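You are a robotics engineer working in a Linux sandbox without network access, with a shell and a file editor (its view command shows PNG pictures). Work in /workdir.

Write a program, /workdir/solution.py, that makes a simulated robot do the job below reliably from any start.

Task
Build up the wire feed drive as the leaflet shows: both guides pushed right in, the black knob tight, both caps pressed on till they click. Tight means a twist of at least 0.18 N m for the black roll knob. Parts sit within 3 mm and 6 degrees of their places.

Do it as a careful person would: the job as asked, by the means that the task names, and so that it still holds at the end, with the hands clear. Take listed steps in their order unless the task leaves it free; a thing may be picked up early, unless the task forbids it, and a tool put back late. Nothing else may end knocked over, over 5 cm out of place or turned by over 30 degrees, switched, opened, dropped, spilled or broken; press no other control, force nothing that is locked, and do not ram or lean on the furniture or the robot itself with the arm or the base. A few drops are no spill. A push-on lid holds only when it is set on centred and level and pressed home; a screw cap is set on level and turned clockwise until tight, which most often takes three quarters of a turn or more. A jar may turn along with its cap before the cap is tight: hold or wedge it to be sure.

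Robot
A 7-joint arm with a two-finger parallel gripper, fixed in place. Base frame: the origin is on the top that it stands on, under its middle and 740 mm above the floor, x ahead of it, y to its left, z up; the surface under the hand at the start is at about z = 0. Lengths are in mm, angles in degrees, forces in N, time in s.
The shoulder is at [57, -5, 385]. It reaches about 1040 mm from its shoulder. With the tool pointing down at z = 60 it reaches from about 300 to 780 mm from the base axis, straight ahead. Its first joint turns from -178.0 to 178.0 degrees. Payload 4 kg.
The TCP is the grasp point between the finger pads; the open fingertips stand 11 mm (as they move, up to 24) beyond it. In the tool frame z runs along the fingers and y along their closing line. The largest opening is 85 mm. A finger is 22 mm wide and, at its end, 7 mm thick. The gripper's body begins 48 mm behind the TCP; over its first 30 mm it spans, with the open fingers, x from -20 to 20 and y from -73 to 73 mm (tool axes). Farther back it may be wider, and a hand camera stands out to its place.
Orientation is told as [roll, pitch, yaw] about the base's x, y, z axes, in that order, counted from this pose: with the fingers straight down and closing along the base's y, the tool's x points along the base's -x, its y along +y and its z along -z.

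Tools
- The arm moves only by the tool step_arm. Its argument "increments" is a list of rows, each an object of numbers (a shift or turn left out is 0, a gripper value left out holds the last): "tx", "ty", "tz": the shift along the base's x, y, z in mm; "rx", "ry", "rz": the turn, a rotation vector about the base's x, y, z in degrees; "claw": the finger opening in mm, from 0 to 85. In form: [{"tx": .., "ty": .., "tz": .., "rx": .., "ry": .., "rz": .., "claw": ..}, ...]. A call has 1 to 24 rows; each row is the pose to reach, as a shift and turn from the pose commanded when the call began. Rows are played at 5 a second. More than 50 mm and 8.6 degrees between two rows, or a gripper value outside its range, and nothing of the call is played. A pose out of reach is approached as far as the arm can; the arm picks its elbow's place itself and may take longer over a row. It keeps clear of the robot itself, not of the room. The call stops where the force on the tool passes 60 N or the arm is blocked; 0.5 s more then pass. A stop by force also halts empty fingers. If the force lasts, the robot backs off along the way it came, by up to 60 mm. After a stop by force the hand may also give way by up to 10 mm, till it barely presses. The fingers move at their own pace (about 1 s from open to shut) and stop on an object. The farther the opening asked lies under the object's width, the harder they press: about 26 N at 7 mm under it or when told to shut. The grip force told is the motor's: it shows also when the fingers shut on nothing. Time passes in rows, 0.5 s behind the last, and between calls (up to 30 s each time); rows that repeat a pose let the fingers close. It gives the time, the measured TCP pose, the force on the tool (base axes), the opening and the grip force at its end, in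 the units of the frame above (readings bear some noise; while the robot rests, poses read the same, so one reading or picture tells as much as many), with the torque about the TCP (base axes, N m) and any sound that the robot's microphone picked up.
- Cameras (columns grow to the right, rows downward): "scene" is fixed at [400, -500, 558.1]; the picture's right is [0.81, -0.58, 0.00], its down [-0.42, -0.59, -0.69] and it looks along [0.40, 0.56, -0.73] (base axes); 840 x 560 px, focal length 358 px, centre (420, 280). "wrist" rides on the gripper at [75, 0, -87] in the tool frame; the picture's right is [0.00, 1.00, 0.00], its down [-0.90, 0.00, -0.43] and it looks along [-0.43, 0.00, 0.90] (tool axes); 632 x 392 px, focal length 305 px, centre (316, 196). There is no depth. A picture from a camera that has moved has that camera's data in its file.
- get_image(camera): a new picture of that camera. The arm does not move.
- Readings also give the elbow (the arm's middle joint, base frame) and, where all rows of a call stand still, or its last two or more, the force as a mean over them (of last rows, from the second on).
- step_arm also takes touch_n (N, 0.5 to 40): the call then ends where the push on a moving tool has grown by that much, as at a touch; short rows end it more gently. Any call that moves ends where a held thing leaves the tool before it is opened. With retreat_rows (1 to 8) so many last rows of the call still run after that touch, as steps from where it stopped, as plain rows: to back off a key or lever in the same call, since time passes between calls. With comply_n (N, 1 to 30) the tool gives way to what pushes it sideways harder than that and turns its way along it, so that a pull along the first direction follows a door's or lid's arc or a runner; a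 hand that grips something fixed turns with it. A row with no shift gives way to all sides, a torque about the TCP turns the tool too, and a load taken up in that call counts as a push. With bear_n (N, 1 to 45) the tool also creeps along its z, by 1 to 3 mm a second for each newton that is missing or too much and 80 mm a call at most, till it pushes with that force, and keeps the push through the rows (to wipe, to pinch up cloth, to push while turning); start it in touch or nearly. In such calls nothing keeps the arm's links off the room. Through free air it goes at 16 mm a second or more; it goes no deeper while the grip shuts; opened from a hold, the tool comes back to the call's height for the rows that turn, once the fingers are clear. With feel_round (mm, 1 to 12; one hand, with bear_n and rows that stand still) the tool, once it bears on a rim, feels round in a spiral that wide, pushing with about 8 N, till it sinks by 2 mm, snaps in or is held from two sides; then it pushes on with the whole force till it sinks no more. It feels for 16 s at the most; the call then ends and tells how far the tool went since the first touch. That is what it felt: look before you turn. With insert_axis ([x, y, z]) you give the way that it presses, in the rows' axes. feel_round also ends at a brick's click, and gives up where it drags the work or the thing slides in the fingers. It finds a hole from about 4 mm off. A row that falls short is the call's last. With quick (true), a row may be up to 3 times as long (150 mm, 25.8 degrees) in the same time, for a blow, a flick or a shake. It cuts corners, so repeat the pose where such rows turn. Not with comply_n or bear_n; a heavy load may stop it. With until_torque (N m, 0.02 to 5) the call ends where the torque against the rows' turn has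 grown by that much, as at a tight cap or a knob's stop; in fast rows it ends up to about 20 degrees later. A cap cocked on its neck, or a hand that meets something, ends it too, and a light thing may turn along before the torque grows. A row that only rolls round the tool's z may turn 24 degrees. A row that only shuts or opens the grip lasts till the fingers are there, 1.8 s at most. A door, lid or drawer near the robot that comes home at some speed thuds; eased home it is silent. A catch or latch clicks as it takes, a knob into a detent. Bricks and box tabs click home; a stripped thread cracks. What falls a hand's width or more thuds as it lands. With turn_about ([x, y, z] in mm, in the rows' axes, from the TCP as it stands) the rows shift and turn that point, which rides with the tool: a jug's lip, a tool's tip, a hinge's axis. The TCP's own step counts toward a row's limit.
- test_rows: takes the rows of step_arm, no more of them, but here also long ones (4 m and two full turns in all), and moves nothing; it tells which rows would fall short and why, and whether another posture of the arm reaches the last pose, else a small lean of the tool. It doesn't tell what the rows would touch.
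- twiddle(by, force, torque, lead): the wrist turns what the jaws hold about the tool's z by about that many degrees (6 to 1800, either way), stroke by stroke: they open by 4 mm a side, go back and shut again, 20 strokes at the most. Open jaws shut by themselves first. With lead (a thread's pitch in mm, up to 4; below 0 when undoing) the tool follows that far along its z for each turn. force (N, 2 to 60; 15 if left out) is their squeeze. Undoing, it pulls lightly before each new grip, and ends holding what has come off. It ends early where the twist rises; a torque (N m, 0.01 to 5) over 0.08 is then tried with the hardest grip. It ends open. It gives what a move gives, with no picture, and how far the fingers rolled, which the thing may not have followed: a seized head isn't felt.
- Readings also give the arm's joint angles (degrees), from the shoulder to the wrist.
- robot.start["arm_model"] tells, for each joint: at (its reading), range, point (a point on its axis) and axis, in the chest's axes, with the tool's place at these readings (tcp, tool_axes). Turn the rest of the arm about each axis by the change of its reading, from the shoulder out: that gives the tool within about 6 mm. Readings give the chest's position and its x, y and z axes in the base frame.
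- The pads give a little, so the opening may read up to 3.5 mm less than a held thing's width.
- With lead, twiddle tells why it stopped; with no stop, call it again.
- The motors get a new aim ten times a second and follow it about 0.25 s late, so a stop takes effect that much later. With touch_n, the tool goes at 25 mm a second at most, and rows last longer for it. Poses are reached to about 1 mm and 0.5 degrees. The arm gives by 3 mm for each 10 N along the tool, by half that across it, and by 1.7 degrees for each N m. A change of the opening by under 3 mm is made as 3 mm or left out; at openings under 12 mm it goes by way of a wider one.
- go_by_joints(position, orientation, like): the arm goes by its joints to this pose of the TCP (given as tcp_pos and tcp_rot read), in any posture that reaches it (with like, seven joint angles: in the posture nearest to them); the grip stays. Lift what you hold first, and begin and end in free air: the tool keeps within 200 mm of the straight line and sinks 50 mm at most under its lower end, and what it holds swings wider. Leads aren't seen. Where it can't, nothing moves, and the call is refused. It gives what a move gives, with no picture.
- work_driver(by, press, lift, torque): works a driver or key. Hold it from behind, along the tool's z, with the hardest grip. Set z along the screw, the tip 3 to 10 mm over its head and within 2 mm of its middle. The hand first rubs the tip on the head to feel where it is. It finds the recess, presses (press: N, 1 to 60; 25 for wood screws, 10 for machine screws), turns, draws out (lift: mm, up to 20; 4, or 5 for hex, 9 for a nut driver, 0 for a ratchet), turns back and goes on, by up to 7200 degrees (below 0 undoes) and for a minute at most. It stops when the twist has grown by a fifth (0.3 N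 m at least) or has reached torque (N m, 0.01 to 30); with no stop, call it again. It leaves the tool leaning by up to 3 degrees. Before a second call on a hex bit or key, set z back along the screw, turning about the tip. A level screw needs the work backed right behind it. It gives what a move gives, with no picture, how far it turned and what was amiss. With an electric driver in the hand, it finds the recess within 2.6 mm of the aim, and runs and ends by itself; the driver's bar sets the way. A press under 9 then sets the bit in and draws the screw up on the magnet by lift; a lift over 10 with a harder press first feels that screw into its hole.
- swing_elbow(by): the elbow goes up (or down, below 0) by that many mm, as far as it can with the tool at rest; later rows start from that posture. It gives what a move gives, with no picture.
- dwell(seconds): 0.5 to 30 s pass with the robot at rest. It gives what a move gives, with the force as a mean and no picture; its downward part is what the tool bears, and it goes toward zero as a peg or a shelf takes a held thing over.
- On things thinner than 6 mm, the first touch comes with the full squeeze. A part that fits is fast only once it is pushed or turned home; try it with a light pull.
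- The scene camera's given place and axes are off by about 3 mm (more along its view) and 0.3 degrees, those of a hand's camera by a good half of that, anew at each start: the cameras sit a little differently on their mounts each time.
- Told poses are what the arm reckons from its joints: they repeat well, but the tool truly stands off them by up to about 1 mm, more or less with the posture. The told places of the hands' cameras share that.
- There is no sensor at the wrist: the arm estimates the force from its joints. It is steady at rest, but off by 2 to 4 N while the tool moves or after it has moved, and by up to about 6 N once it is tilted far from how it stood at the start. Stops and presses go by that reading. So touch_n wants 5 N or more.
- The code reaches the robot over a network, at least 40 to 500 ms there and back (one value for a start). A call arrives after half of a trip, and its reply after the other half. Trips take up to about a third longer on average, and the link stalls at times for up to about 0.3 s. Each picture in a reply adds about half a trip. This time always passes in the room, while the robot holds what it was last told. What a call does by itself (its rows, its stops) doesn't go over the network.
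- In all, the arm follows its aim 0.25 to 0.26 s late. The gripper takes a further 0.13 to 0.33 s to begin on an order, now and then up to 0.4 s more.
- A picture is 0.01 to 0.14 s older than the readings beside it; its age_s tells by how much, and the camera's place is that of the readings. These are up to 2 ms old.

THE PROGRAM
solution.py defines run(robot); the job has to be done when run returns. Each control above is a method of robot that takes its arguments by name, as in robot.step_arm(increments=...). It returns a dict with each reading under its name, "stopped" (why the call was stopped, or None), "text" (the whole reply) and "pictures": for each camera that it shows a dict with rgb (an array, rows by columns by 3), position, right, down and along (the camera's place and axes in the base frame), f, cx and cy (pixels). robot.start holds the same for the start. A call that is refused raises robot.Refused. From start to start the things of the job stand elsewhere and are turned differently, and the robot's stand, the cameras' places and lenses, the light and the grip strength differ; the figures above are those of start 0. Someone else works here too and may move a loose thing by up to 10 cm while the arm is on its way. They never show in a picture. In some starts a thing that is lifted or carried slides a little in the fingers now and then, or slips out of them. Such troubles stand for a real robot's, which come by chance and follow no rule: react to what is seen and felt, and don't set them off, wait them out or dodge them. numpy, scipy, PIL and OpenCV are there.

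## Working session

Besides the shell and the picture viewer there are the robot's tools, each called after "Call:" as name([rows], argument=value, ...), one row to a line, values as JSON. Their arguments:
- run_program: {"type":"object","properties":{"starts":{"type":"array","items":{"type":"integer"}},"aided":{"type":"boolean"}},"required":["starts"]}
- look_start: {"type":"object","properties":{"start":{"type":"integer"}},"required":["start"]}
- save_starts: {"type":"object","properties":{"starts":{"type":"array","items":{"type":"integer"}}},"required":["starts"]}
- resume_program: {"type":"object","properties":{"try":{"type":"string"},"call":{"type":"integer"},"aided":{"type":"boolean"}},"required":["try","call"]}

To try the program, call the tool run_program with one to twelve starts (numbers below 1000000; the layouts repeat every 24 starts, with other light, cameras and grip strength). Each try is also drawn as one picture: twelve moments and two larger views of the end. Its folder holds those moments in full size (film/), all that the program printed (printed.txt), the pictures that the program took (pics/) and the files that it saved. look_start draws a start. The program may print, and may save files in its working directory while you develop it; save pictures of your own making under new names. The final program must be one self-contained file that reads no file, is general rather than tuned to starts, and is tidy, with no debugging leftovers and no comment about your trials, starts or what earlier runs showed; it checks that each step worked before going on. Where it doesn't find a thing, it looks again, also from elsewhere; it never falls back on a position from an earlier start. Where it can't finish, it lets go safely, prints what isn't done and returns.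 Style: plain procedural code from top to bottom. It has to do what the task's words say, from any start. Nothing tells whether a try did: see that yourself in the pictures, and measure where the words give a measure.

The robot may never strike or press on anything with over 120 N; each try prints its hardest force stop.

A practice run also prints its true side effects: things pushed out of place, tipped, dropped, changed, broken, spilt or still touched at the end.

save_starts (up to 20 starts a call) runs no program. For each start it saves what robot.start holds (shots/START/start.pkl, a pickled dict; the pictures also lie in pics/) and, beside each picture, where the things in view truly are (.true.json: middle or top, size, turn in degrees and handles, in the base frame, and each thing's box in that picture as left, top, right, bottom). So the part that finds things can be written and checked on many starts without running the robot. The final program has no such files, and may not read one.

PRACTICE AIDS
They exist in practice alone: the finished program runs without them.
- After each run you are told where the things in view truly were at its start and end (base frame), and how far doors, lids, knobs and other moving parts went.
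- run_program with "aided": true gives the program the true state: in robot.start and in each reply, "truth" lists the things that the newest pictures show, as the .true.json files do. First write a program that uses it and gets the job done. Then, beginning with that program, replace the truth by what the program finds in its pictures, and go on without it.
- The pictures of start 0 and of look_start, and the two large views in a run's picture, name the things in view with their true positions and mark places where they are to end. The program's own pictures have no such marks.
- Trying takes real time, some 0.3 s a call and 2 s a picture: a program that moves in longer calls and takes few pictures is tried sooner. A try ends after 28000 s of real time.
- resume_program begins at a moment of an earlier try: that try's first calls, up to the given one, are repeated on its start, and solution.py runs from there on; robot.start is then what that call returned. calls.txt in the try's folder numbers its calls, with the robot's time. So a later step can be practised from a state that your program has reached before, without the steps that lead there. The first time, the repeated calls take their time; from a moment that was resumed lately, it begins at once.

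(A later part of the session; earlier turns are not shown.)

```bash
cd /workdir && cat src/30_vision.py
```

```text
# ---------------------------------------------------------------- how the things look

def lathe(*profile, x=0.0, y=0.0):
    """Points of a body that is round about an upright axis; the profile lists radius and height."""
    turn = np.radians(np.arange(0, 360, 7.5))
    return np.vstack([np.c_[x + r * np.cos(turn), y + r * np.sin(turn), z + 0 * turn] for r, z in profile])


def rod(*profile, z=0.0):
    """The same about a level axis along x."""
    return lathe(*profile)[:, [2, 0, 1]] + [0, 0, z]


def slab(xs, ys, zs):
    return np.array(list(product(xs, ys, zs)), float)


def cap_look(colour, radius, bore):
    return [(colour, lathe((radius, 0), (radius, 13), (radius - 2, 16))), (TOP, lathe((radius - 2, 16))),
            (UNDER, lathe((radius, 0))), (UNDER, lathe((bore, 0)))]


def guide_look(colour):
    return [(colour, rod((6.5, -24), (7.5, -23), (7.5, -0.3))), (colour, rod((5, 0), (5, 28), (2.3, 35.7)))]


# Each colour is a stretch in the plane of log(red / green) and log(blue / green), counted from the mat's.
COLOURS = {
    "mat": ((-0.04, 0.04), (0.1, -0.16)), "yellow": ((0.22, -0.28), (0.55, -1.4)),
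    "plain": ((0.14, 0.32), (0.5, -0.2)), "blue": ((-0.1, 0.6), (-0.45, 0.9)), "red": ((0.68, 0.05), (1.5, -0.3)),
}
# A look is a list of convex shapes: bodies, each with its colour, and rims that show from one side.
RIMS = TOP, UNDER = "top", "under"
LABELS = [("blue", slab((-49, -31), (-7, 7), [89.7])), ("yellow", slab((31, 49), (-7, 7), [89.7]))]
LOOKS = {
    "drive roll": [("plain", lathe((19.9, 0.8), (19.9, 11.2))), (TOP, lathe((19.8, 11.4))),
                   (TOP, slab((-6.2, 6.2), (-6.2, 6.2), [12]))],
    "black knob": [("even", lathe((11, 7), (14.6, 10.5), (14.6, 23))), ("even", lathe((11, 0), (11, 7))),
                   (TOP, lathe((14.2, 24))), (UNDER, lathe((11, 0))), (UNDER, lathe((3.2, 0)))],
    "blue guide": guide_look("blue"),
    "brass guide": guide_look("yellow"),
    "pressure arm": [("plain", slab((0, 138), (-8, 8), (0, 10))), ("plain", lathe((11, 0), (11, 23))),
                     ("plain", np.r_[lathe((9, 0), (9, 10), x=55, y=-16.5), slab((35, 75), [-8], (0, 10))]),
                     ("plain", slab((116, 138), (-8, 8), (0, 39))),
                     (TOP, lathe((10.8, 23.3))), (TOP, lathe((5.2, 24))), (UNDER, lathe((5.2, 0)))],
    "red cap": cap_look("red", 11, 5),
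    "pressure roller": [("plain", lathe((14.9, 0.7), (14.9, 11.3))),
                        *[(TOP, lathe(rim)) for rim in ((5.2, 11.3), (8, 12), (11.8, 12), (14.9, 11.4))]],
    "yellow cap": cap_look("yellow", 9, 5),
    "tensioner": [("red", rod((9.7, 92), (9.7, 115), z=10)), ("plain", rod((7, 73.5), (7, 91), z=10)),
                  ("plain", rod((3, 9), (3, 74), z=10)), ("plain", lathe((9, 0), (9, 20))),
                  (TOP, lathe((9, 20))), (TOP, lathe((4.2, 20)))],
}


# ---------------------------------------------------------------- pictures

def project(view, points):
    """The pixels at which a view shows these points."""
    rays = place(inv(view.mount @ job.correction), points)
    return rays[..., :2] / np.maximum(rays[..., 2:], 1) * view.focus + view.middle


def sample(image, pixels):
    """An image's values at a grid of pixels; zero outside it."""
    return cv2.remap(image, pixels.astype(np.float32), None, cv2.INTER_LINEAR)


def cover(view, shapes):
    """Which pixels of a view these convex shapes take up."""
    mask = np.zeros(view.hand.shape, np.uint8)
    for points in shapes:
        points = points[place(inv(view.mount), points)[:, 2] > 8]
        if len(points):
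            cv2.fillConvexPoly(mask, cv2.convexHull(np.rint(project(view, points) * 8).astype(np.int32)), 1, shift=3)
    return mask > 0


def camera_pose(picture):
    pose = shift(*picture["position"])
    pose[:3, :3] = Rotation.from_matrix(np.transpose([picture[axis] for axis in ("right", "down", "along")])).as_matrix()
    return pose


def study(picture, tool, opening):
    """A view: a wrist picture with its colours, its edges and what the hand hides in it."""
    rgb = picture["rgb"].astype(np.float32)
    view = SimpleNamespace(mount=job.offset @ camera_pose(picture), tool=tool, hand=np.zeros(rgb.shape[:2], bool),
                           focus=picture["f"], middle=np.array([picture["cx"], picture["cy"]]) - 0.5)
    half, tip = opening / 2, fingertip(opening)
    hand = [slab((-20, 20), (-75, 75), (-90, -52))]
    for side in (1, -1):
        hand.append(slab((-11.5, 11.5), (side * (half + 0.5), side * (half + 8)), (tip - 38, tip + 0.5)))
        hand.append(slab((-9, 9), (side * (half + 4), side * (half + 15)), (tip - 46, tip - 4)))
        hand.append(np.r_[slab((-15, 15), (side * half, side * (half + 29)), (tip - 70, tip - 44)),
                          slab((-12, 12), [side * 70], (-75, -50))])
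    view.hand = cover(view, [place(tool, points) for points in hand])

    tone = np.log(cv2.GaussianBlur(rgb, (0, 0), 0.8) + 10)
    hue = tone[..., [0, 2]] - tone[..., [1]]
    green = (hue[..., 0] < 0) & (hue[..., 1] < -0.12) & ~view.hand
    if green.mean() > 0.1:
        job.mat = np.median(tone[green], axis=0)
    tone -= job.mat
    gaps = []
    for start, end in np.array(list(COLOURS.values())):
        offset, way = tone[..., [0, 2]] - tone[..., [1]] - start, end - start
        gaps.append(norm(offset - np.clip(offset @ way / (way @ way), 0, 1)[..., None] * way, axis=2))
    gaps[0] += 0.5 * np.maximum(tone[..., 1] - 0.2, 0)  # shaded mat and pale yellow differ only in brightness
    gaps[1] += 0.3 * np.clip(-tone[..., 1], 0, 1)
    view.colours = {name: np.argmin(gaps, axis=0) == index for index, name in enumerate(COLOURS)}

    down, across = np.gradient(cv2.GaussianBlur(rgb, (0, 0), 0.7), axis=(0, 1)) / (cv2.GaussianBlur(rgb, (0, 0), 5) + 30)
    view.slopes = np.dstack([(across * across).mean(2), 2 * (across * down).mean(2), (down * down).mean(2)])
    rough = cv2.erode(view.slopes[..., 0] + view.slopes[..., 2], np.ones((2, 2))) > 0.04 ** 2
    view.colours["even"] = view.colours["plain"] & ~rough
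    view.colours["yellow"] = ndimage.binary_closing(view.colours["yellow"], iterations=3)  # brass has white gleams
    view.slopes[ndimage.binary_erosion(view.colours["mat"], iterations=2)] = 0  # edges within the mat are shadows
    return view


def look():
    """Takes a picture with the wrist camera."""
    return study(job.robot.get_image(camera="wrist")["pictures"]["wrist"], job.tool, job.opening)


def fixtures(view):
    """Which pixels of a view the hand and the fixed things take up."""
    return view.hand | cover(view, [place(job.housing, skin(solid, 15)) for solid in HOUSING + SURROUNDINGS[:1]])


# ---------------------------------------------------------------- fitting a look to pictures

def outline(view, shapes, pose):
    """Points on the edges that a look shows in a view, and the way across the edge at each."""
    hulls, eye = [], (inv(pose) @ view.mount)[2, 3]
    for colour, points in shapes:
        if colour in RIMS and (eye > points[0, 2]) != (colour == TOP):
            continue
        pixels = project(view, place(pose, points))
        order = cv2.convexHull(pixels.astype(np.float32), returnPoints=False)[:, 0]
        order = np.r_[order, order[0]]
        sides = np.diff(pixels[order], axis=0)
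        lengths = np.maximum(norm(sides, axis=1), 1e-6)
        hulls.append((colour, points[order], pixels[order], sides[:, ::-1] * [1, -1] / lengths[:, None], lengths))
    found = []
    for colour, points, _, normals, lengths in hulls:
        marks = np.r_[0, np.cumsum(lengths)]
        at = np.linspace(0, marks[-1], int(np.clip(marks[-1] / 2.5, 12, 400)), endpoint=False) + 0.1
        spots = np.transpose([np.interp(at, marks, axis) for axis in points.T])
        across = normals[np.minimum(np.searchsorted(marks, at), len(normals)) - 1]
        beside = project(view, place(pose, spots)) + 1.5 * across
        free = np.ones(len(at), bool)
        for other, _, corners, outward, _ in hulls:
            if colour not in RIMS and other not in RIMS:
                free &= ((beside[:, None] - corners[:-1]) * outward).sum(2).max(1) > 0
        found.append(np.c_[spots, across][free])
    return np.split(np.vstack(found), [3], axis=1)


def steepness(view, pixels, across):
    """How fast the picture changes at these pixels, each row of them in its own direction."""
    weights = np.c_[across[:, 0] ** 2, across[:, 0] * across[:, 1], across[:, 1] ** 2]
    return np.sqrt(np.maximum(np.einsum("ijk,ik->ij", sample(view.slopes, pixels), weights), 0))


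def support(steep):
    return steep ** 2 / (steep ** 2 + 0.05 ** 2)


def shown(hidden, pixels):
    return sample((~hidden).astype(np.float32), pixels[None])[0] > 0.99


def nearest_edges(view, pixels, across):
    """How far across the nearest clear edge is from each pixel, and how clear it is."""
    steps = np.linspace(-3, 3, 25)
    steep = steepness(view, pixels[:, None] + steps[:, None] * across[:, None], across)
    peaks = (steep[:, 1:-1] >= steep[:, :-2]) & (steep[:, 1:-1] > steep[:, 2:])
    best = 1 + np.argmax(peaks * steep[:, 1:-1] * np.exp(-steps[1:-1] ** 2 / 5), axis=1)
    near = np.abs(steps - steps[best, None]) < 1.1
    top = steep[np.arange(len(best)), best]
    mass = near * np.maximum(steep - 0.7 * top[:, None], 0) + 1e-9 * near
    return (mass * steps).sum(1) / mass.sum(1), support(top) * peaks.any(1)


def fit(views, shapes, pose, leeway, frame=None, on_table=False):
    """Shifts and turns a pose, within the leeway along and about the frame's axes, to suit the views.

    Tells the pose, the share of its edges that are in sight, and how well edges and colours agree.
    """
    if frame is None:
        frame = shift(*place(pose, np.vstack([points for _, points in shapes]).mean(0))) @ spin(z=heading(pose))
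    axes = np.diag(np.array(leeway, float))[np.nonzero(leeway)]
    masks = [fixtures(view) if on_table else view.hand for view in views]

    def moved(amounts):
        change = amounts @ axes
        return frame @ shift(*change[:3]) @ spin(*change[3:]) @ inv(frame) @ pose

    def edges(amounts):
        for view, hidden in zip(views, masks):
            spots, across = outline(view, shapes, moved(amounts))
            pixels = project(view, place(moved(amounts), spots))
            rates = [(project(view, place(moved(amounts + step), spots)) - pixels) * 10 for step in np.eye(len(axes)) / 10]
            yield view, pixels, across, np.stack(rates, axis=2), shown(hidden, pixels)

    amounts = np.zeros(len(axes))
    draws = np.random.default_rng(0).uniform(-1, 1, (3000, len(axes)))
    for width in (1, 0.25):
        total = 0
        for view, pixels, across, rates, seen in edges(amounts):
            if seen.any():
                tried = pixels[seen, None] + np.einsum("ijk,lk->ilj", rates[seen], draws * width)
                total = total + support(steepness(view, tried, across[seen]) / 1.5).sum(0)
        amounts = amounts + width * draws[np.argmax(total * (1 - 0.04 * (draws ** 2).sum(1) * width))]
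    for slack in (1.5, 1.0, 0.6, 0.5, 0.5):
        rows = [(*nearest_edges(view, pixels, across), np.einsum("ijk,ij->ik", rates, across), seen)
                for view, pixels, across, rates, seen in edges(amounts)]
        gap, clear, rate, seen = (np.concatenate(column) for column in zip(*rows))
        weight = seen * clear / (1 + (gap / slack) ** 2)
        amounts = amounts + np.linalg.solve(rate.T * weight @ rate + np.eye(len(axes)), rate.T * weight @ gap - amounts)
    right = count = 1e-9
    for view, hidden in zip(views, masks):
        for colour, points in shapes:
            if colour not in RIMS:
                inside = cover(view, [place(moved(amounts), points)]) & ~hidden
                right, count = right + view.colours[colour][inside].sum(), count + inside.sum()
    return SimpleNamespace(pose=moved(amounts), seen=seen.mean(), colour=right / max(count, 1),
                           edges=(seen * clear * np.exp(-gap ** 4 / 2)).sum() / max(seen.sum(), 1))


def candidates(view, shapes, rest, turns, area, hidden, ground="mat"):
    """The likeliest places for a look, by its colours and the ground's around them, as (score, pose).

    The area is a frame with ranges in x and y; rest is how the thing lies when not shifted or turned.
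    """
    frame, xs, ys = area
    cell = 2.0
    rest = shift(*-place(rest, shapes[0][1].mean(0))[:2]) @ rest
    bodies = [(colour, place(rest, points)) for colour, points in shapes if colour not in RIMS]
    reach = int(max(norm(points[:, :2], axis=1).max() for _, points in bodies) / cell) + 6
    patches = {colour: np.zeros((2 * reach + 1,) * 2, np.uint8) for colour in (ground, *dict(bodies))}
    for colour, points in bodies:
        corners = np.rint((points[:, :2] / cell + reach) * 8).astype(np.int32)
        cv2.fillConvexPoly(patches[colour], cv2.convexHull(corners), 1, shift=3)
    outside = cv2.distanceTransform((sum(patches.values()) == 0).astype(np.uint8), cv2.DIST_L2, 5)
    patches[ground] = (outside > 0.9) & (outside < 3.6)

    ticks = [np.arange(low - reach * cell, high + reach * cell, cell) for low, high in (xs, ys)]
    grid = np.stack(np.meshgrid(*ticks, [min(points[:, 2].mean() for _, points in bodies)]), axis=-1)[:, :, 0]
    pixels = project(view, place(frame, grid))
    seen = sample((~hidden).astype(np.float32), pixels)
    maps = {colour: sample((view.colours[colour] & ~hidden).astype(np.float32), pixels) for colour in patches}
    likely = (cv2.blur(maps[bodies[0][0]], (5, 5)) > 0.3) & (cv2.blur(maps[ground], (25, 25)) > 0.03)
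    cells = np.flatnonzero(np.pad(likely[reach:-reach, reach:-reach], reach))
    scores = np.ones((len(turns), len(cells)))
    for colour, patch in patches.items():
        spots = np.random.default_rng(0).permutation(np.argwhere(patch)[:, [1, 0, 0]] - reach)[:80]
        for score, turn in zip(scores, turns):
            probes = cells[:, None] + np.rint(place(spin(z=turn), spots)).astype(int) @ [1, seen.shape[1], 0]
            known = 0.1 + 0.9 * seen.take(probes).mean(1)
            score *= maps[colour].take(probes).mean(1) / np.maximum(known, 0.35 if colour == ground else 0.7)
    places, found = grid.reshape(-1, 3)[cells, :2], []
    while len(found) < 4 and scores.max(initial=0) > 0.2:
        turn, index = np.unravel_index(np.argmax(scores), scores.shape)
        found.append((scores.max(), frame @ shift(*places[index]) @ spin(z=turns[turn]) @ rest))
        scores[np.ix_(np.abs(wrap(np.array(turns) - turns[turn])) < 45, norm(places - places[index], axis=1) < 20)] = 0
    return found


def calibrate(views):
    """Finds the housing's pose and the camera's true place on the hand from views of the labels."""
    centres = np.array([points.mean(0) for _, points in LABELS])
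    fits = [fit([view], LABELS, job.housing, (7, 7, 4, 0, 0, 4)) for view in views]
    sights = [(view, project(view, place(found.pose, centres))) for view, found in zip(views, fits)
              if found.seen > 0.8 and found.edges > 0.7]
    if len(sights) < 3:
        return False
    rough = job.housing

    def misses(amounts):
        job.correction = shift(*amounts[:3]) @ spin(*amounts[3:6])
        job.housing = rough @ shift(*amounts[6:8]) @ spin(z=amounts[8])
        gaps = [project(view, place(job.housing, centres)) - pixels for view, pixels in sights]
        return np.r_[np.ravel(gaps) / 0.25, amounts[:3] / 1.5, amounts[3:6] / 0.17]

    return np.abs(misses(least_squares(misses, np.zeros(9)).x)).max() < 6


def align_frames(views):
    """Removes the fixed shift between the camera's told places and the tool's, from views at several turns."""
    rates = np.vstack([np.c_[view.tool[:3, :3], np.eye(3, 2)] for view in views])
    gaps = np.concatenate([view.mount[:3, 3] - view.tool[:3, 3] for view in views])
    job.camera[:3, 3], stray = np.split(np.linalg.lstsq(rates, gaps, rcond=None)[0], [3])
    job.offset = shift(*-stray)
    job.housing = job.offset @ job.housing
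```

```bash
cd /workdir && cat src/40_plan.py
```

```text
# ---------------------------------------------------------------- choosing views and grips

ANY_TURN = range(0, 360, 15)
TILTS = (15, -15, 27, -27, 38, -38, 47, -47)
HOVER = 55  # how far back from a grip the hand waits and looks
# Where a part can be taken: x, y, the height of the fingertips, the width there, and the hand's turns.
# The first is the one it is fitted by; the others only serve to bring it to a better place.
HANDLES = {
    "drive roll": [(0, 0, 1.5, 40, ANY_TURN)],
    "black knob": [(0, 0, 10, 30, ANY_TURN)],
    "blue guide": [(-14, 0, -5, 15, (180, 0))],
    "brass guide": [(-14, 0, -5, 15, (180, 0))],
    "pressure arm": [(0, 0, 12, 22, ANY_TURN), (94, 0, 1.5, 16, (0, 180))],
    "red cap": [(0, 0, 2, 22, ANY_TURN)],
    "pressure roller": [(0, 0, 3, 30, ANY_TURN)],
    "yellow cap": [(0, 0, 2, 18, ANY_TURN)],
    "tensioner": [(30, 0, 5, 6, (0, 180)), (0, 0, 3, 18, ANY_TURN), (0, 0, 14.5, 18, ANY_TURN),
                  (103, 0, 4, 20, (0, 180))],
}
# Where a tipped part is taken to turn it over: x, the heights between which it is that wide, and the hand's turns.
PIVOTS = {
    "drive roll": (0, 0, 12, 40, ANY_TURN), "pressure roller": (0, 0, 12, 30, ANY_TURN),
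    "red cap": (0, 0, 13, 22, ANY_TURN), "yellow cap": (0, 0, 13, 18, ANY_TURN), "black knob": (0, 11, 23, 30, ANY_TURN),
    "pressure arm": (127, 14, 39, 22, (90, 270)), "tensioner": (0, 0, 20, 18, (90, 270)),
}
# The hand's turns at which there is room for it at each seat, and the turn after which a part looks the same.
SEAT_TURNS = {
    "drive roll": ((0, 180, 15, 165, 345, 195, 30, 150, 330, 210), 90),
    "black knob": ((90, 0, 180), 15),
    "blue guide": ((180, 0), 360),
    "brass guide": ((180, 0), 360),
    "pressure arm": ((90, 75, 105), 360),
    "red cap": ((90, 75, 105), 15),
    "pressure roller": ((90,), 15),
    "yellow cap": ((90, 75, 105), 15),
    "tensioner": ((0,), 360),
}


def hand_clearance(pose, opening, without=None):
    """How free the hand is in this pose; all but the fingers has to keep 4 mm farther off."""
    points = place(pose, hand_points(opening))
    fingers = hand_points(opening)[:, 2] > fingertip(opening) - 40
    return min(clearance(points[fingers], without), clearance(points[~fingers], without) - 4)


def headroom(pose, opening):
    """How far the fingers are over the mat; the rest of the hand has to keep 11 mm higher."""
    points = hand_points(opening)
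    return (points @ pose[2, :3] + pose[2, 3] - 11 * (points[:, 2] < fingertip(opening) - 40)).min()


def spares(name, grip):
    """Whether the hand meets the part with its pads alone."""
    return distance(place(grip.pose, hand_points(grip.width)), SOLIDS[name]).min() > -0.3


def view_pose(target, reach, turns=(180, 0, 90, 270, 135, 225, 45, 315)):
    """A tool pose from which the camera sees a point, from as straight above as can be; or None."""
    across = spin(z=bearing(target))[:3, 1]
    for lean, turn in product((0, 12, -15, 25, -30, 38, 50), turns):
        camera = shift(*target) @ spin(*-lean * across) @ spin(z=heading(job.housing) + turn) @ DOWN
        pose = camera @ shift(z=-reach) @ inv(job.camera)
        points = place(pose, hand_points(round(job.opening))[::3])
        if min(clearance(points, job.held), points[:, 2].min()) > 30 and posture(pose) is not None:
            return pose
    return None


def plain_grips(name, part):
    """The ways to take a part from above.

    A grip's tier counts the times that the part has to be set down and taken again; rest is how it then lies.
    """
    turns, symmetry = SEAT_TURNS[name]
    for index, (x, y, tip, width, choices) in enumerate(HANDLES[name]):
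        # The roller's pads stay clear of the guides.  A leaning hand has its lowest corner at the handle.
        usual = 3.5 if name == "pressure roller" else 0
        leans = [(0, usual), (0, 6), (0, -6)] + [(tilt, np.sign(tilt) * 8) for tilt in TILTS]
        for turn, (tilt, aside) in product(choices, leans):
            fits = index == tilt == 0 and any(wrap(turn - each, symmetry) == 0 for each in turns) and slant(part) < 1
            fits = fits and (aside == usual or name in ("drive roll", "black knob", "red cap"))
            pose = (shift(x, y, tip + 3 * np.sin(np.radians(abs(tilt)))) @ spin(z=turn) @ spin(y=-tilt)
                    @ shift(aside, 0, fingertip(width)) @ DOWN)
            yield SimpleNamespace(pose=pose, turn=turn, width=width, tier=int(not fits), rest=laid(name, spin(z=90 - turn)),
                                  cost=index / 2 + 1.5 * (tilt == 0 and aside != usual) + 1.5 * (name in RACK and turn == 0))


def righting_grips(name, part):
    """The ways to take a tipped part so that a turn about the closing line brings it nearer to upright."""
    x, low, high, width, turns = PIVOTS[name]
    spine = np.linspace((x, 0, low), (x, 0, high), high - low + 1)
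    for turn, tilt, side in product(turns, (35, 45, 55, 70, 90, 110, 125, 135, 145, 165), (1, -1)):
        middle = shift(*spine.mean(0)) @ spin(z=turn) @ spin(y=side * tilt)
        if slant(part @ middle) > 58:
            continue
        rests = [(1 + abs(tumble) // 90, laid(name, spin(x=tumble) @ spin(z=90 - turn))) for tumble in (0, 90, -90, 180)]
        found = []
        for aside, depth in product((0, 4, -4, 8, -8), (8, 5, 2, -1, -4, -7)):
            pose = middle @ shift(aside, 0, fingertip(width) - depth) @ DOWN
            across, _, along = place(inv(pose), spine).T
            hold = ((np.abs(across) < 10) & (along < fingertip(width) - 1)).sum()
            if hold >= 4 and headroom(part @ pose, width) > 0.8:
                found += [SimpleNamespace(pose=pose, turn=turn, width=width, tier=tier, rest=rest, cost=6 / hold)
                          for tier, rest in rests if headroom(rest @ pose, width) > -2.5][:1]
        found.sort(key=lambda grip: (grip.tier, grip.cost))
        yield from islice((grip for grip in found if spares(name, grip)), 1)


def choose_grip(name, part, tiers=4):
    """The best way to take a part that has this pose, or None."""
    grips = list(plain_grips(name, part))
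    if slant(part) > 25 and name in PIVOTS:
        grips += righting_grips(name, part)
    grips = [grip for grip in grips if grip.tier < tiers and headroom(part @ grip.pose, grip.width) > 0.8]
    for grip in grips:
        grip.cost += 3.5 * grip.tier + slant(part @ grip.pose @ DOWN) / 30
    best, enough, wrist = None, 6.0, job.reply["joint angles"][6]
    for grip in sorted(grips, key=lambda each: each.cost):
        if best and best.worth > enough - grip.cost:
            break
        if not spares(name, grip):
            continue
        pose = part @ grip.pose
        for gap in (7, 3.5):
            grip.opening = round(grip.width + 2 * gap)
            grip.room = min(hand_clearance(pose @ shift(z=-back), grip.opening, name) for back in (0, 25, HOVER))
            if grip.room > 3.5:
                break
        grip.worth = min(grip.room, gap, enough) - grip.cost - 2 * max(0, 1.5 - grip.room)
        joints = posture(pose @ shift(z=-HOVER), pose) if best is None or grip.worth > best.worth else None
        if joints is not None:
            grip.worth -= (abs(joints[6] - wrist) + 3 * abs(joints[2]) + 5 * max(0, 12 - abs(joints[5]))) / 600
            if best is None or grip.worth > best.worth:
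                best = grip
    return best


def on_mat(points):
    """Whether the survey showed bare mat at these places."""
    bare = [sample((view.colours["mat"] & ~view.hand).astype(np.float32), project(view, points * [1, 1, 0])[None])[0]
            for view in job.survey]
    return (np.max(bare, axis=0) > 0.5).mean() > 0.95


def free_spot(name):
    """A pose on the mat at which the held part can be left and then be taken with a better grip."""
    here = place(inv(job.housing) @ job.tool, job.in_hand[:3, 3])
    facing = heading(inv(job.housing) @ job.tool @ spin(z=-90))
    spots = sorted(product(range(-220, 221, 40), range(-120, -270, -35)),
                   key=lambda spot: norm(here[:2] - spot) + 0.8 * norm(np.add(spot, [0, 130])))
    margin = np.vstack([place(job.grip.rest, part_points(name)[::4]) + [x, y, 0] for x, y in product((-15, 15), repeat=2)])
    for room, spot, turn in product((25, 10), spots, (0, 30, -30, 60, -60, 90, -90, 135, -135, 180)):
        frame = job.housing @ shift(*spot) @ spin(z=facing + turn)
        frame[2, 3] = 0
        tool = frame @ job.grip.rest @ inv(job.in_hand)
        if (clearance(place(frame, margin), name) > room and on_mat(place(frame, margin))
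                and hand_clearance(tool, round(job.opening) + 14, name) > 6
                and posture(shift(z=30) @ tool, tool, tool @ shift(z=-HOVER)) is not None):
            grip = choose_grip(name, frame @ job.grip.rest, tiers=max(job.grip.tier, 1))
            if grip and grip.room > 3:
                return frame @ job.grip.rest
    raise RuntimeError("there is no free spot to set it down")
```

```bash
cd /workdir && cat src/50_find.py
```

```text
# ---------------------------------------------------------------- finding things

TABLE = (-400, 330), (-340, 170)  # where parts can lie, in the housing's frame
SURVEY = [(-130, 40), (130, 40), (130, -130), (-170, -130), (-170, -280), (130, -280),
          (270, -40), (0, -160), (-310, -200), (-300, 50), (0, 70), (240, 110)]
# A place that two looks fit goes to the earlier, more telling one.
RANKING = ["tensioner", "pressure arm", "blue guide", "brass guide", "drive roll", "pressure roller",
           "red cap", "yellow cap", "black knob"]


def sweep_for_housing():
    """Looks over the table from high up until the housing's two labels show."""
    move(shift(z=max(0, 345 - job.tool[2, 3])) @ job.tool)
    first = bearing(job.tool[:3, 3])
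    move(shift(*FIRST_AXIS, 345) @ spin(z=first) @ shift(430) @ spin(z=-first) @ DOWN)
    for radius, angles in ((430, (-45, -10, 25, 60)), (520, (-62, -28, 8, 42, 77))):
        for angle in sorted(angles, key=lambda each: abs(each - first)):
            side = 90 if job.reply["joint angles"][6] < 0 else 270
            travel(shift(*FIRST_AXIS, 345) @ spin(z=angle) @ shift(radius) @ spin(z=side) @ DOWN)
            view = look()
            area = np.eye(4), (-200, 900), (-800, 800)
            for score, pose in candidates(view, LABELS, np.eye(4), range(0, 360, 5), area, view.hand, "plain"):
                found = fit([view], LABELS, pose, (6, 6, 0, 0, 0, 5))
                if score > 0.5 and convincing(found, 0.9):
                    return found.pose
    raise RuntimeError("the housing is nowhere to be seen")


def find_housing():
    job.housing = sweep_for_housing()
    job.leaflets = [job.housing @ shift(x, y) @ spin(x=-27) for x, y in ((535, 90), (-130, 55), (130, 55))]
    views = []
    for turns in ((180, 270, 0, 90), (135, 225, 315, 45)):
        poses = [job.housing @ shift(z=height) @ spin(z=turn) @ DOWN @ shift(-30)
                 for turn, height in zip(turns, (190, 190, 150, 150))]
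        poses = sorted((pose for pose in poses if posture(pose) is not None), key=lambda pose: posture(pose)[6],
                       reverse=job.reply["joint angles"][6] > 0)
        for pose in poses:
            travel(pose)
            views.append(look())
        if calibrate(views):
            return align_frames(views)
    raise RuntimeError("the housing's labels can't be measured")


def find_leaflet():
    """Places the leaflet by the line along which it hides the mat; without one, the wide guess stays."""
    xs, ys = np.arange(-400, 325, 4.0), np.arange(40, 160, 2.0)
    masks = [(view, fixtures(view)) for view in job.survey]
    best = 25, None
    for turn in range(-12, 13):
        frame = job.housing @ spin(z=turn)
        grid = place(frame, np.stack(np.meshgrid(xs, ys, [0]), axis=-1)[:, :, 0])
        votes = 0
        for view, hidden in masks:
            mat, other = (sample((mask & ~hidden).astype(np.float32), project(view, grid))
                          for mask in (view.colours["mat"], ~view.colours["mat"]))
            votes = votes + mat[:-2] * (other[2:] - mat[2:])
        totals = cv2.boxFilter(np.clip(votes, -1, 1), -1, (105, 1), normalize=False, borderType=cv2.BORDER_CONSTANT)
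        row, column = np.unravel_index(np.argmax(totals), totals.shape)
        if totals.max() > best[0]:
            best = totals.max(), frame @ shift(xs[column], ys[row + 1] - 2) @ spin(x=-27)
    if best[1] is not None:
        job.leaflets[1:] = [best[1]]


def convincing(found, seen, edges=0.55):
    return found.seen > seen and found.edges > edges and found.colour > 0.5


def examine(view, name, pose, span, turn=6):
    """Fits a part that lies about at this pose."""
    turn = 0 if SEAT_TURNS[name][1] == 15 else turn
    return fit([view], LOOKS[name], pose, (span, span, 0, 0, 0, turn), on_table=pose[2, 3] < 17)


def sightings(view, name):
    """The places at which a view shows something like this part."""
    symmetry = SEAT_TURNS[name][1]
    turns = range(0, 360, 6) if symmetry == 360 else [0]
    rough = candidates(view, LOOKS[name], shift(z=7.5 * (name in RACK)), turns, (job.housing, *TABLE), fixtures(view))
    poses = [pose for score, pose in rough if score > 0.6 * rough[0][0]]
    if name in RACK:
        poses.append(job.housing @ RACK[name])
    fits = [examine(view, name, pose, 5, 45 if symmetry == 90 else 6) for pose in poses]
    return [found for found in fits if convincing(found, 0.5)]


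def assign(seen):
    """Gives each part sought its best sighting that no other part accounts for."""
    for name in seen:
        job.parts.pop(name, None)
    for name in (name for name in RANKING if name in seen):
        for found in sorted(seen[name], key=lambda each: -each.edges * each.colour * each.seen):
            middle = place(found.pose, [LOOKS[name][0][1].mean(0) * [1, 1, 0.3]])
            if all(distance(place(inv(pose), middle), SOLIDS[other])[0] > 3 for other, pose in job.parts.items()):
                job.parts[name] = found.pose
                break


def look_at(target, reach, **options):
    """A view of a point, or None if the camera can't be brought there."""
    pose = view_pose(target, reach, **options)
    if pose is None:
        return None
    travel(pose)
    return look()


def survey():
    """Looks the table over until the leaflet and all the parts are found."""
    seen = {name: [] for name in SEATS}
    for count, spot in enumerate(SURVEY):
        view = look_at(place(job.housing, [*spot, 0]), 330)
        if view is None:
            continue
        job.survey.append(view)
        for name, found in seen.items():
            if name == "black knob" or not any(each.seen > 0.95 and each.edges > 0.72 for each in found):
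                found += sightings(view, name)
        assign(seen)
        if count >= 3 and len(job.parts) == len(SEATS):
            break
    find_leaflet()


def search(name):
    """Looks for a part that isn't where it was: first around that place, then everywhere."""
    spots = [(place(job.housing, [*spot, 0]), 330, 180) for spot in SURVEY]
    if name in job.lost:
        spots[:0] = [(job.lost[name] * [1, 1, 0], reach, turn) for reach, turn in ((280, 180), (330, 0))]
    for target, reach, turn in spots:
        view = look_at(target, reach, turns=turn + np.array([0, 45, -45, 90, -90, 180]))
        if view is not None:
            assign({name: sightings(view, name)})
            if name in job.parts:
                return
    raise RuntimeError("it is nowhere to be seen")
```

```bash
cd /workdir && cat src/60_job.py; cat dev/log.py
```

```text
# ---------------------------------------------------------------- taking a part

def step_back():
    """Draws the hand up and away from whatever is near it."""
    if job.tool[2, 3] < 150:
        move(job.aim @ shift(z=-HOVER))


def take(name):
    """Picks a part up from where it was last seen; False if it has to be planned anew."""
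    grip = choose_grip(name, job.parts[name])
    if grip is None or grip.room < -1:
        raise RuntimeError("the fingers can't get at it")
    pose = job.parts[name] @ grip.pose
    travel(pose @ shift(z=-HOVER), pose)
    set_claw(grip.opening)
    view = look()
    found = examine(view, name, job.parts[name], 7)
    if found.seen < 0.3:
        view = look_at(job.parts[name][:3, 3], 220) or view
        found = examine(view, name, job.parts[name], 7)
        travel(pose @ shift(z=-HOVER), pose)
    if not convincing(found, 0.25, 0.45):
        job.lost[name] = job.parts[name][:3, 3]
        assign({name: sightings(view, name)})
        return False
    job.parts[name] = found.pose
    pose = found.pose @ grip.pose
    if hand_clearance(pose, grip.opening, name) < min(grip.room, 2) - 1:
        return False
    move(pose @ shift(z=-35))
    move(pose, step=4, touch_n=8)
    miss = place(inv(job.tool), pose[:3, 3])
    if miss[2] > 2.5:
        step_back()
        raise RuntimeError("the fingers met something on their way down")
    set_claw(0)
    if abs(job.opening - grip.width) > 2.5:
        set_claw(grip.opening)
        step_back()
        raise RuntimeError("the fingers didn't close on it")
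    job.held, job.grip, job.in_hand = name, grip, shift(miss[0], 0, miss[2]) @ inv(grip.pose)
    del job.parts[name]
    move(job.aim @ shift(z=-20), step=10)
    move(shift(z=15) @ job.aim)
    return True


def let_go(pose, gap):
    """Opens the fingers by a gap on each side; the part then has this pose."""
    name, job.held = job.held, None
    job.parts[name] = pose
    set_claw(job.opening + 2 * gap)


def set_down():
    """Leaves the held part at a free spot of the mat."""
    spot = free_spot(job.held)
    pose = spot @ inv(job.in_hand)
    travel(shift(z=30) @ pose, pose)
    move(shift(z=-3) @ pose, step=3, touch_n=6)
    let_go(spot, 7)
    step_back()


def fetch(name):
    """Ends with the part in the hand, held as its seat needs it."""
    for _ in range(6):
        if name not in job.parts:
            search(name)
        if take(name):
            if job.grip.fits:
                return
            set_down()
    raise RuntimeError("no grip on it suits its seat")


# ---------------------------------------------------------------- fitting a part

LEAD_IN = {"drive roll": 24, "black knob": 12, "pressure arm": 33, "red cap": 9, "pressure roller": 22,
           "yellow cap": 9, "tensioner": 19}  # the height over its seat at which a part meets its pin
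STANDS_PROUD = {"black knob": 7.5, "red cap": 4.5, "yellow cap": 4.5}  # until it is screwed or pressed home
ON_AXLE = ("pressure roller", "yellow cap")
HEAD, CAP = 24, 16  # the length of a guide's head and the height of a cap


def seat_of(name):
    if name in ON_AXLE:
        return job.housing @ SEATS["pressure arm"] @ spin(z=job.arm_turn) @ inv(SEATS["pressure arm"]) @ SEATS[name]
    return job.housing @ SEATS[name]


def take_bearings(view):
    """Refines the housing's pose, and the turn of its arm, as they show from where the hand now is."""
    found = fit([view], LABELS, job.housing, (1.5, 1.5, 1, 0, 0, 0))
    if convincing(found, 0.45):
        job.housing = found.pose
    if "pressure arm" in job.placed:
        seat = seat_of("pressure arm")
        found = fit([view], LOOKS["pressure arm"], seat @ spin(z=job.arm_turn), (0, 0, 0, 0, 0, 6), frame=seat)
        if found.seen > 0.4 and found.edges > 0.35:
            job.arm_turn = heading(inv(seat) @ found.pose)


def check_grip(view):
    """Makes sure that the held part still is where it was taken."""
    name, job.tool = job.held, view.mount @ inv(job.camera)
    frame = job.tool @ job.in_hand
    frame[:3, :3] = job.tool[:3, :3]
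    found = fit([view], LOOKS[name], job.tool @ job.in_hand, (4, 0.6, 0, 0, 0, 3 * (name == "pressure arm")), frame)
    slid = abs(place(inv(frame), found.pose[:3, 3])[0])
    if found.edges < 0.25 or slid > 1.6:
        raise RuntimeError("it slid in the fingers")
    if name == "pressure arm":
        job.in_hand = job.in_hand @ spin(z=heading(inv(job.tool @ job.in_hand) @ found.pose))


def bring(name, offset):
    """Carries the held part to an offset from its seat, looks, and gives the tool's pose at the seat."""
    turns, symmetry = SEAT_TURNS[name]
    for turn in (turn - job.grip.turn for turn in turns if wrap(turn - job.grip.turn, symmetry) == 0):
        pose = seat_of(name) @ spin(z=turn) @ inv(job.in_hand)
        waiting = seat_of(name) @ offset @ spin(z=turn) @ inv(job.in_hand)
        if posture(waiting, pose) is not None:
            travel(waiting, pose)
            view = look()
            check_grip(view)
            view.hand |= cover(view, [place(job.tool @ job.in_hand, skin(solid, 4) * 1.05) for solid in SOLIDS[name]])
            take_bearings(view)
            return seat_of(name) @ spin(z=turn) @ inv(job.in_hand)
    raise RuntimeError("its seat is out of reach")


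def put_on_pin(name):
    pose = bring(name, shift(z=HOVER))
    enough = STANDS_PROUD.get(name, 1.2)
    move(shift(z=LEAD_IN[name] + 12) @ pose)
    aside = np.zeros(3)
    for attempt in range(3):
        move(shift(*aside) @ shift(z=LEAD_IN[name] + 2.5) @ pose, step=2.5, touch_n=8)
        aside[:2] += 0.6 * (pose[:2, 3] - job.tool[:2, 3])
        move(shift(*aside) @ shift(z=-2) @ pose, step=2.5, touch_n=8)
        if job.tool[2, 3] - pose[2, 3] > enough and attempt:
            move(job.aim, bear_n=11, feel_round=2.5, rest=2)
        if job.tool[2, 3] - pose[2, 3] < enough:
            let_go(seat_of(name), 2.5)
            return step_back()
        move(shift(*aside) @ shift(z=LEAD_IN[name] + 8) @ pose, step=4)
    raise RuntimeError("it won't go onto its pin")


def put_in_bore(name):
    pose = bring(name, shift(-42, 0, 45))
    way = seat_of(name)[:3, 0]
    move(shift(*-42 * way) @ shift(z=12) @ pose)
    move(shift(*-42 * way) @ pose, step=3, touch_n=8)
    aside = 0.6 * (pose[:3, 3] - 42 * way - job.tool[:3, 3])
    move(shift(*aside - 24 * way) @ pose, step=2.5, touch_n=7)
    left = (pose[:3, 3] - job.tool[:3, 3]) @ way
    if left > 33.5:
        move(shift(*-45 * way) @ pose, step=5)
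        raise RuntimeError("its tip missed the bore")
    press(way, 24, left)
    let_go(seat_of(name), 2)
    step_back()


def sighted(name, view):
    """Fits a part that should be at its seat, free to stand proud of it; tells the fit and how proud."""
    seat = seat_of(name) @ spin(z=job.arm_turn * (name == "pressure arm"))
    if name in RACK:
        found = fit([view], LOOKS[name], seat @ shift(-12), (16, 0.7, 0, 0, 0, 0))
        return found, -place(inv(seat), found.pose[:3, 3])[0]
    turn = 0 if SEAT_TURNS[name][1] == 15 else 4
    found = fit([view], LOOKS[name], seat @ shift(z=4), (0.5, 0.5, 7, 0, 0, turn), frame=seat)
    return found, place(inv(seat), found.pose[:3, 3])[2]


def push_guide(name, proud):
    """Pushes a guide right in with the shut fingers against its head."""
    seat = seat_of(name)
    way = seat[:3, 0]
    pose = seat @ shift(-HEAD - 11, 0, fingertip(0) - 5) @ spin(z=job.grip.turn) @ DOWN
    behind = shift(*-(proud + 7) * way) @ pose
    set_claw(0)
    travel(shift(z=45) @ behind, pose)
    move(behind, step=5, touch_n=8)
    move(shift(*2 * way) @ pose, step=2.5, touch_n=6)
    for force in (24, 45):
        left = (pose[:3, 3] - job.tool[:3, 3]) @ way
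        left -= press(way, force, left + 2.5)
        if left < 0.8:
            break
    move(shift(*-5 * way) @ job.aim)
    step_back()
    if left > 1.5:
        raise RuntimeError("it won't go right in")


def press_cap(name, proud):
    """Presses on a cap with the shut fingers till it clicks."""
    pose = seat_of(name) @ shift(z=CAP + fingertip(0)) @ spin(z=90) @ DOWN
    set_claw(0)
    travel(shift(z=proud + 12) @ pose, pose)
    move(shift(z=-2) @ pose, step=2.5, touch_n=6)
    press(np.array([0, 0, -1.0]), 52, job.tool[2, 3] - pose[2, 3] + 2.5)
    step_back()
    if not job.clicked:
        raise RuntimeError("it didn't click")


def tighten_knob(proud):
    """Turns the knob clockwise until the twist shows that it is tight."""
    x, y, tip, width, _ = HANDLES["black knob"][0]
    pose = seat_of("black knob") @ shift(z=proud + tip + fingertip(width))
    pose[:3, :3] = job.aim[:3, :3]
    set_claw(width + 10)
    move(shift(z=25) @ pose)
    move(pose, step=3, touch_n=8)
    for _ in range(6):
        reply = note(job.robot.twiddle(by=1800, torque=0.35, lead=1.0))
        if "twist" in str(reply["stopped"]):
            break
    job.aim = job.tool
    step_back()
    if "twist" not in str(reply["stopped"]):
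        raise RuntimeError("it doesn't get tight")


def straighten_arm():
    """Closes the fingers on the arm's fork where that belongs, which swings the arm into line."""
    for _ in range(3):
        if -0.8 < job.arm_turn < 0.45:
            return
        poses = [seat_of("pressure arm") @ spin(z=-0.15) @ shift(127, 0, 30 + fingertip(16)) @ spin(z=turn) @ DOWN
                 for turn in (180, 0)]
        pose = max(poses, key=lambda each: posture(shift(z=HOVER) @ each, each) is not None)
        opening = 28 + 4.5 * abs(job.arm_turn)
        set_claw(opening)
        travel(shift(z=HOVER) @ pose, pose)
        move(pose, step=4, touch_n=8)
        set_claw(0)
        set_claw(opening)
        step_back()
        take_bearings(look())


def mount(name):
    """One step of the leaflet: the part is fetched, put in its place, made fast and looked over."""
    if name not in job.placed:
        if "pressure arm" in job.placed and name != "red cap":
            straighten_arm()
        fetch(name)
        job.clicked = False
        put_in_bore(name) if name in RACK else put_on_pin(name)
        job.placed.append(name)
    view = look()
    take_bearings(view)
    found, proud = sighted(name, view)
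    if name in RACK:
        push_guide(name, max(proud, 0))
    elif name == "black knob":
        tighten_knob(proud)
    elif name.endswith("cap"):
        press_cap(name, proud)
    job.clicked = False
    if name in RACK or name in STANDS_PROUD:
        found, proud = sighted(name, look())


def run(robot):
    job.robot, job.arm_model, job.chest = robot, robot.start["arm_model"], robot.start["chest position"]
    job.housing, job.leaflets, job.survey, job.parts, job.lost, job.placed = None, [], [], {}, {}, []
    job.held, job.clicked, job.arm_turn = None, False, 0.0
    job.offset, job.correction, job.mat = np.eye(4), np.eye(4), np.array([4.8, 4.97, 4.65])
    note(robot.start)
    job.aim = job.tool
    job.camera = inv(job.tool) @ camera_pose(robot.start["pictures"]["wrist"])
    done = []
    try:
        find_housing()
        survey()
        for name in SEATS:
            for attempt in range(5):
                try:
                    mount(name)
                    done.append(name)
                    break
                except RuntimeError as trouble:
                    print(f"{name}: {trouble}")
                    if job.held:
                        step_back()
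                        set_down()
            else:
                raise RuntimeError(f"the {name} could not be fitted")
    except RuntimeError as trouble:
        print(f"Stopped: {trouble}. Not done: {', '.join(name for name in SEATS if name not in done)}.")


# ---- dev logging
import pickle, time, os
np.set_printoptions(suppress=True, linewidth=200)
SHORT={'square-bored drive roll':'drive roll','pressure arm':'pressure arm','pressure roller':'pressure roller','blue inlet guide':'blue guide','brass outlet guide':'brass guide','orange-knobbed tensioner':'tensioner','black roll knob':'black knob','red pivot cap':'red cap','yellow axle cap':'yellow cap'}
_L=open('log.txt','w'); _N=[0]; _T={}; _W={}
def log(*a):
    _L.write(' '.join(str(x) for x in a)+'\n'); _L.flush()
_print=print
def print(*a): _print(*a); log('!!!!',*a)
def _loc(p): return place(inv(job.housing),p).round(1).tolist() if job.housing is not None else np.round(p,1).tolist()
def _state():
    r=job.reply
    return f"t{r['clock']} H{_loc(job.tool[:3,3])} F{r['force']} w{r['grip_width']} {r.get('heard') or ''} {str(r.get('stopped') or '').replace('the force on the tool changed by as much as was asked','TOUCH')[:70]}"
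def _harvest(r):
    for t in r.get('truth') or []:
        if t['name'] in SHORT: _T[SHORT[t['name']]]=t
    return r
def _true(n):
    t=_T.get(n)
    return '' if t is None else f"TRUE {_loc(np.array(t['centre'],float))} tool{place(inv(job.tool),t['centre']).round(1).tolist()} yaw{wrap(t['yaw']-heading(job.housing)):.0f} tilt{t['tilt']}"
def look():
    _T.clear(); r=_harvest(job.robot.get_image(camera="wrist")); pic=r['pictures']['wrist']; _N[0]+=1
    pickle.dump(dict(pic=pic,truth=r.get('truth'),tool=job.tool,opening=job.opening,housing=job.housing,parts=dict(job.parts),held=job.held,in_hand=getattr(job,'in_hand',None),correction=job.correction,offset=job.offset,camera=job.camera,placed=list(job.placed),arm_turn=job.arm_turn,leaflets=job.leaflets),open('p%03d.pkl'%_N[0],'wb'))
    log('  look p%03d'%_N[0],_state())
    for n in list(_W):
        if n in _T: log('  DROPPED',n,'from',_W.pop(n),_true(n))
    v=study(pic,job.tool,job.opening); v.n=_N[0]; return v
_note=note
def note(r):
    n=job.held
    try: return _note(r)
    except RuntimeError:
        _W[n]=_loc(job.lost[n]); raise
_move=move
def move(pose,claw=None,step=40,rest=1,**o):
    try: return _move(pose,claw,step,rest,**o)
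    finally:
        if o or step<10 or job.reply.get('stopped'): log('    move',o,'to',_loc(pose[:3,3]),_state())
def _fs(f): return f"seen{f.seen:.2f} edges{f.edges:.2f} col{f.colour:.2f}"
def _wrap(fn,show=None):
    def w(*a,**k):
        t=time.process_time(); r=fn(*a,**k)
        if show: show(r,*a,**k)
        return r
    return w
def _enter(fn):
    def w(*a,**k):
        log(fn.__name__.upper(),*[x if isinstance(x,str) else round(x,1) for x in a if isinstance(x,(str,float))],'t%.0f cpu%.0f'%(job.reply['clock'],time.process_time())); return fn(*a,**k)
    return w
for _f in 'find_housing survey search take set_down put_on_pin put_in_bore push_guide press_cap tighten_knob straighten_arm mount'.split(): globals()[_f]=_enter(globals()[_f])
calibrate=_wrap(calibrate,lambda r,v:log('  cal',r,job.correction[:3,3].round(2),job.housing[:2,3].round(2),round(heading(job.housing),2)))
align_frames=_wrap(align_frames,lambda r,v:log('  offset',job.offset[:3,3].round(2),job.camera[:3,3].round(2)))
find_leaflet=_wrap(find_leaflet,lambda r:log('  leaflets',[(_loc(l[:3,3]),round(heading(inv(job.housing)@l))) for l in job.leaflets[1:]],'parts',{n:_loc(p[:3,3])[:2] for n,p in job.parts.items()}))
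choose_grip=_wrap(choose_grip,lambda g,n,p,fitting_only=False:None if fitting_only else log('  grip',None if g is None else f"fits={g.fits} turn{g.turn} w{g.width} tilt{np.degrees(np.arccos(-(p@g.pose)[2,2])):.0f} room{g.room:.1f} open{g.opening}",'at',_loc(p[:3,3])))
examine=_wrap(examine,lambda f,v,n,p,span,turn=6:log('  examine',n,_fs(f),'moved',(inv(p)@f.pose)[:2,3].round(1),_true(n)) if span==7 else None)
sighted=_wrap(sighted,lambda r,n,v:log('  SIGHTED',n,_fs(r[0]),'proud %.1f'%r[1],'yaw %.1f'%heading(inv(seat_of(n))@r[0].pose),_true(n)))
_fit=fit
def fit(views,shapes,pose,leeway,frame=None,on_table=False):
    f=_fit(views,shapes,pose,leeway,frame,on_table)
    import sys; who=sys._getframe(1).f_code.co_name
    if who=='check_grip':
        E=inv(frame)@f.pose@inv(pose)@frame; log('  INHAND',job.held,_fs(f),E[:3,3].round(2),turn_between(np.eye(4),E).round(1),_true(job.held))
    if who=='take_bearings':
        E=inv(pose)@f.pose; log('  bearings',len(shapes),_fs(f),E[:3,3].round(2),'turn %.2f'%(heading(E)+(job.arm_turn if len(shapes)>2 else 0)))
    return f
_run=run
def run(robot):
    try: _run(robot)
    finally: log('END t%.0f cpu%.0f'%(job.reply['clock'],time.process_time()))
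```

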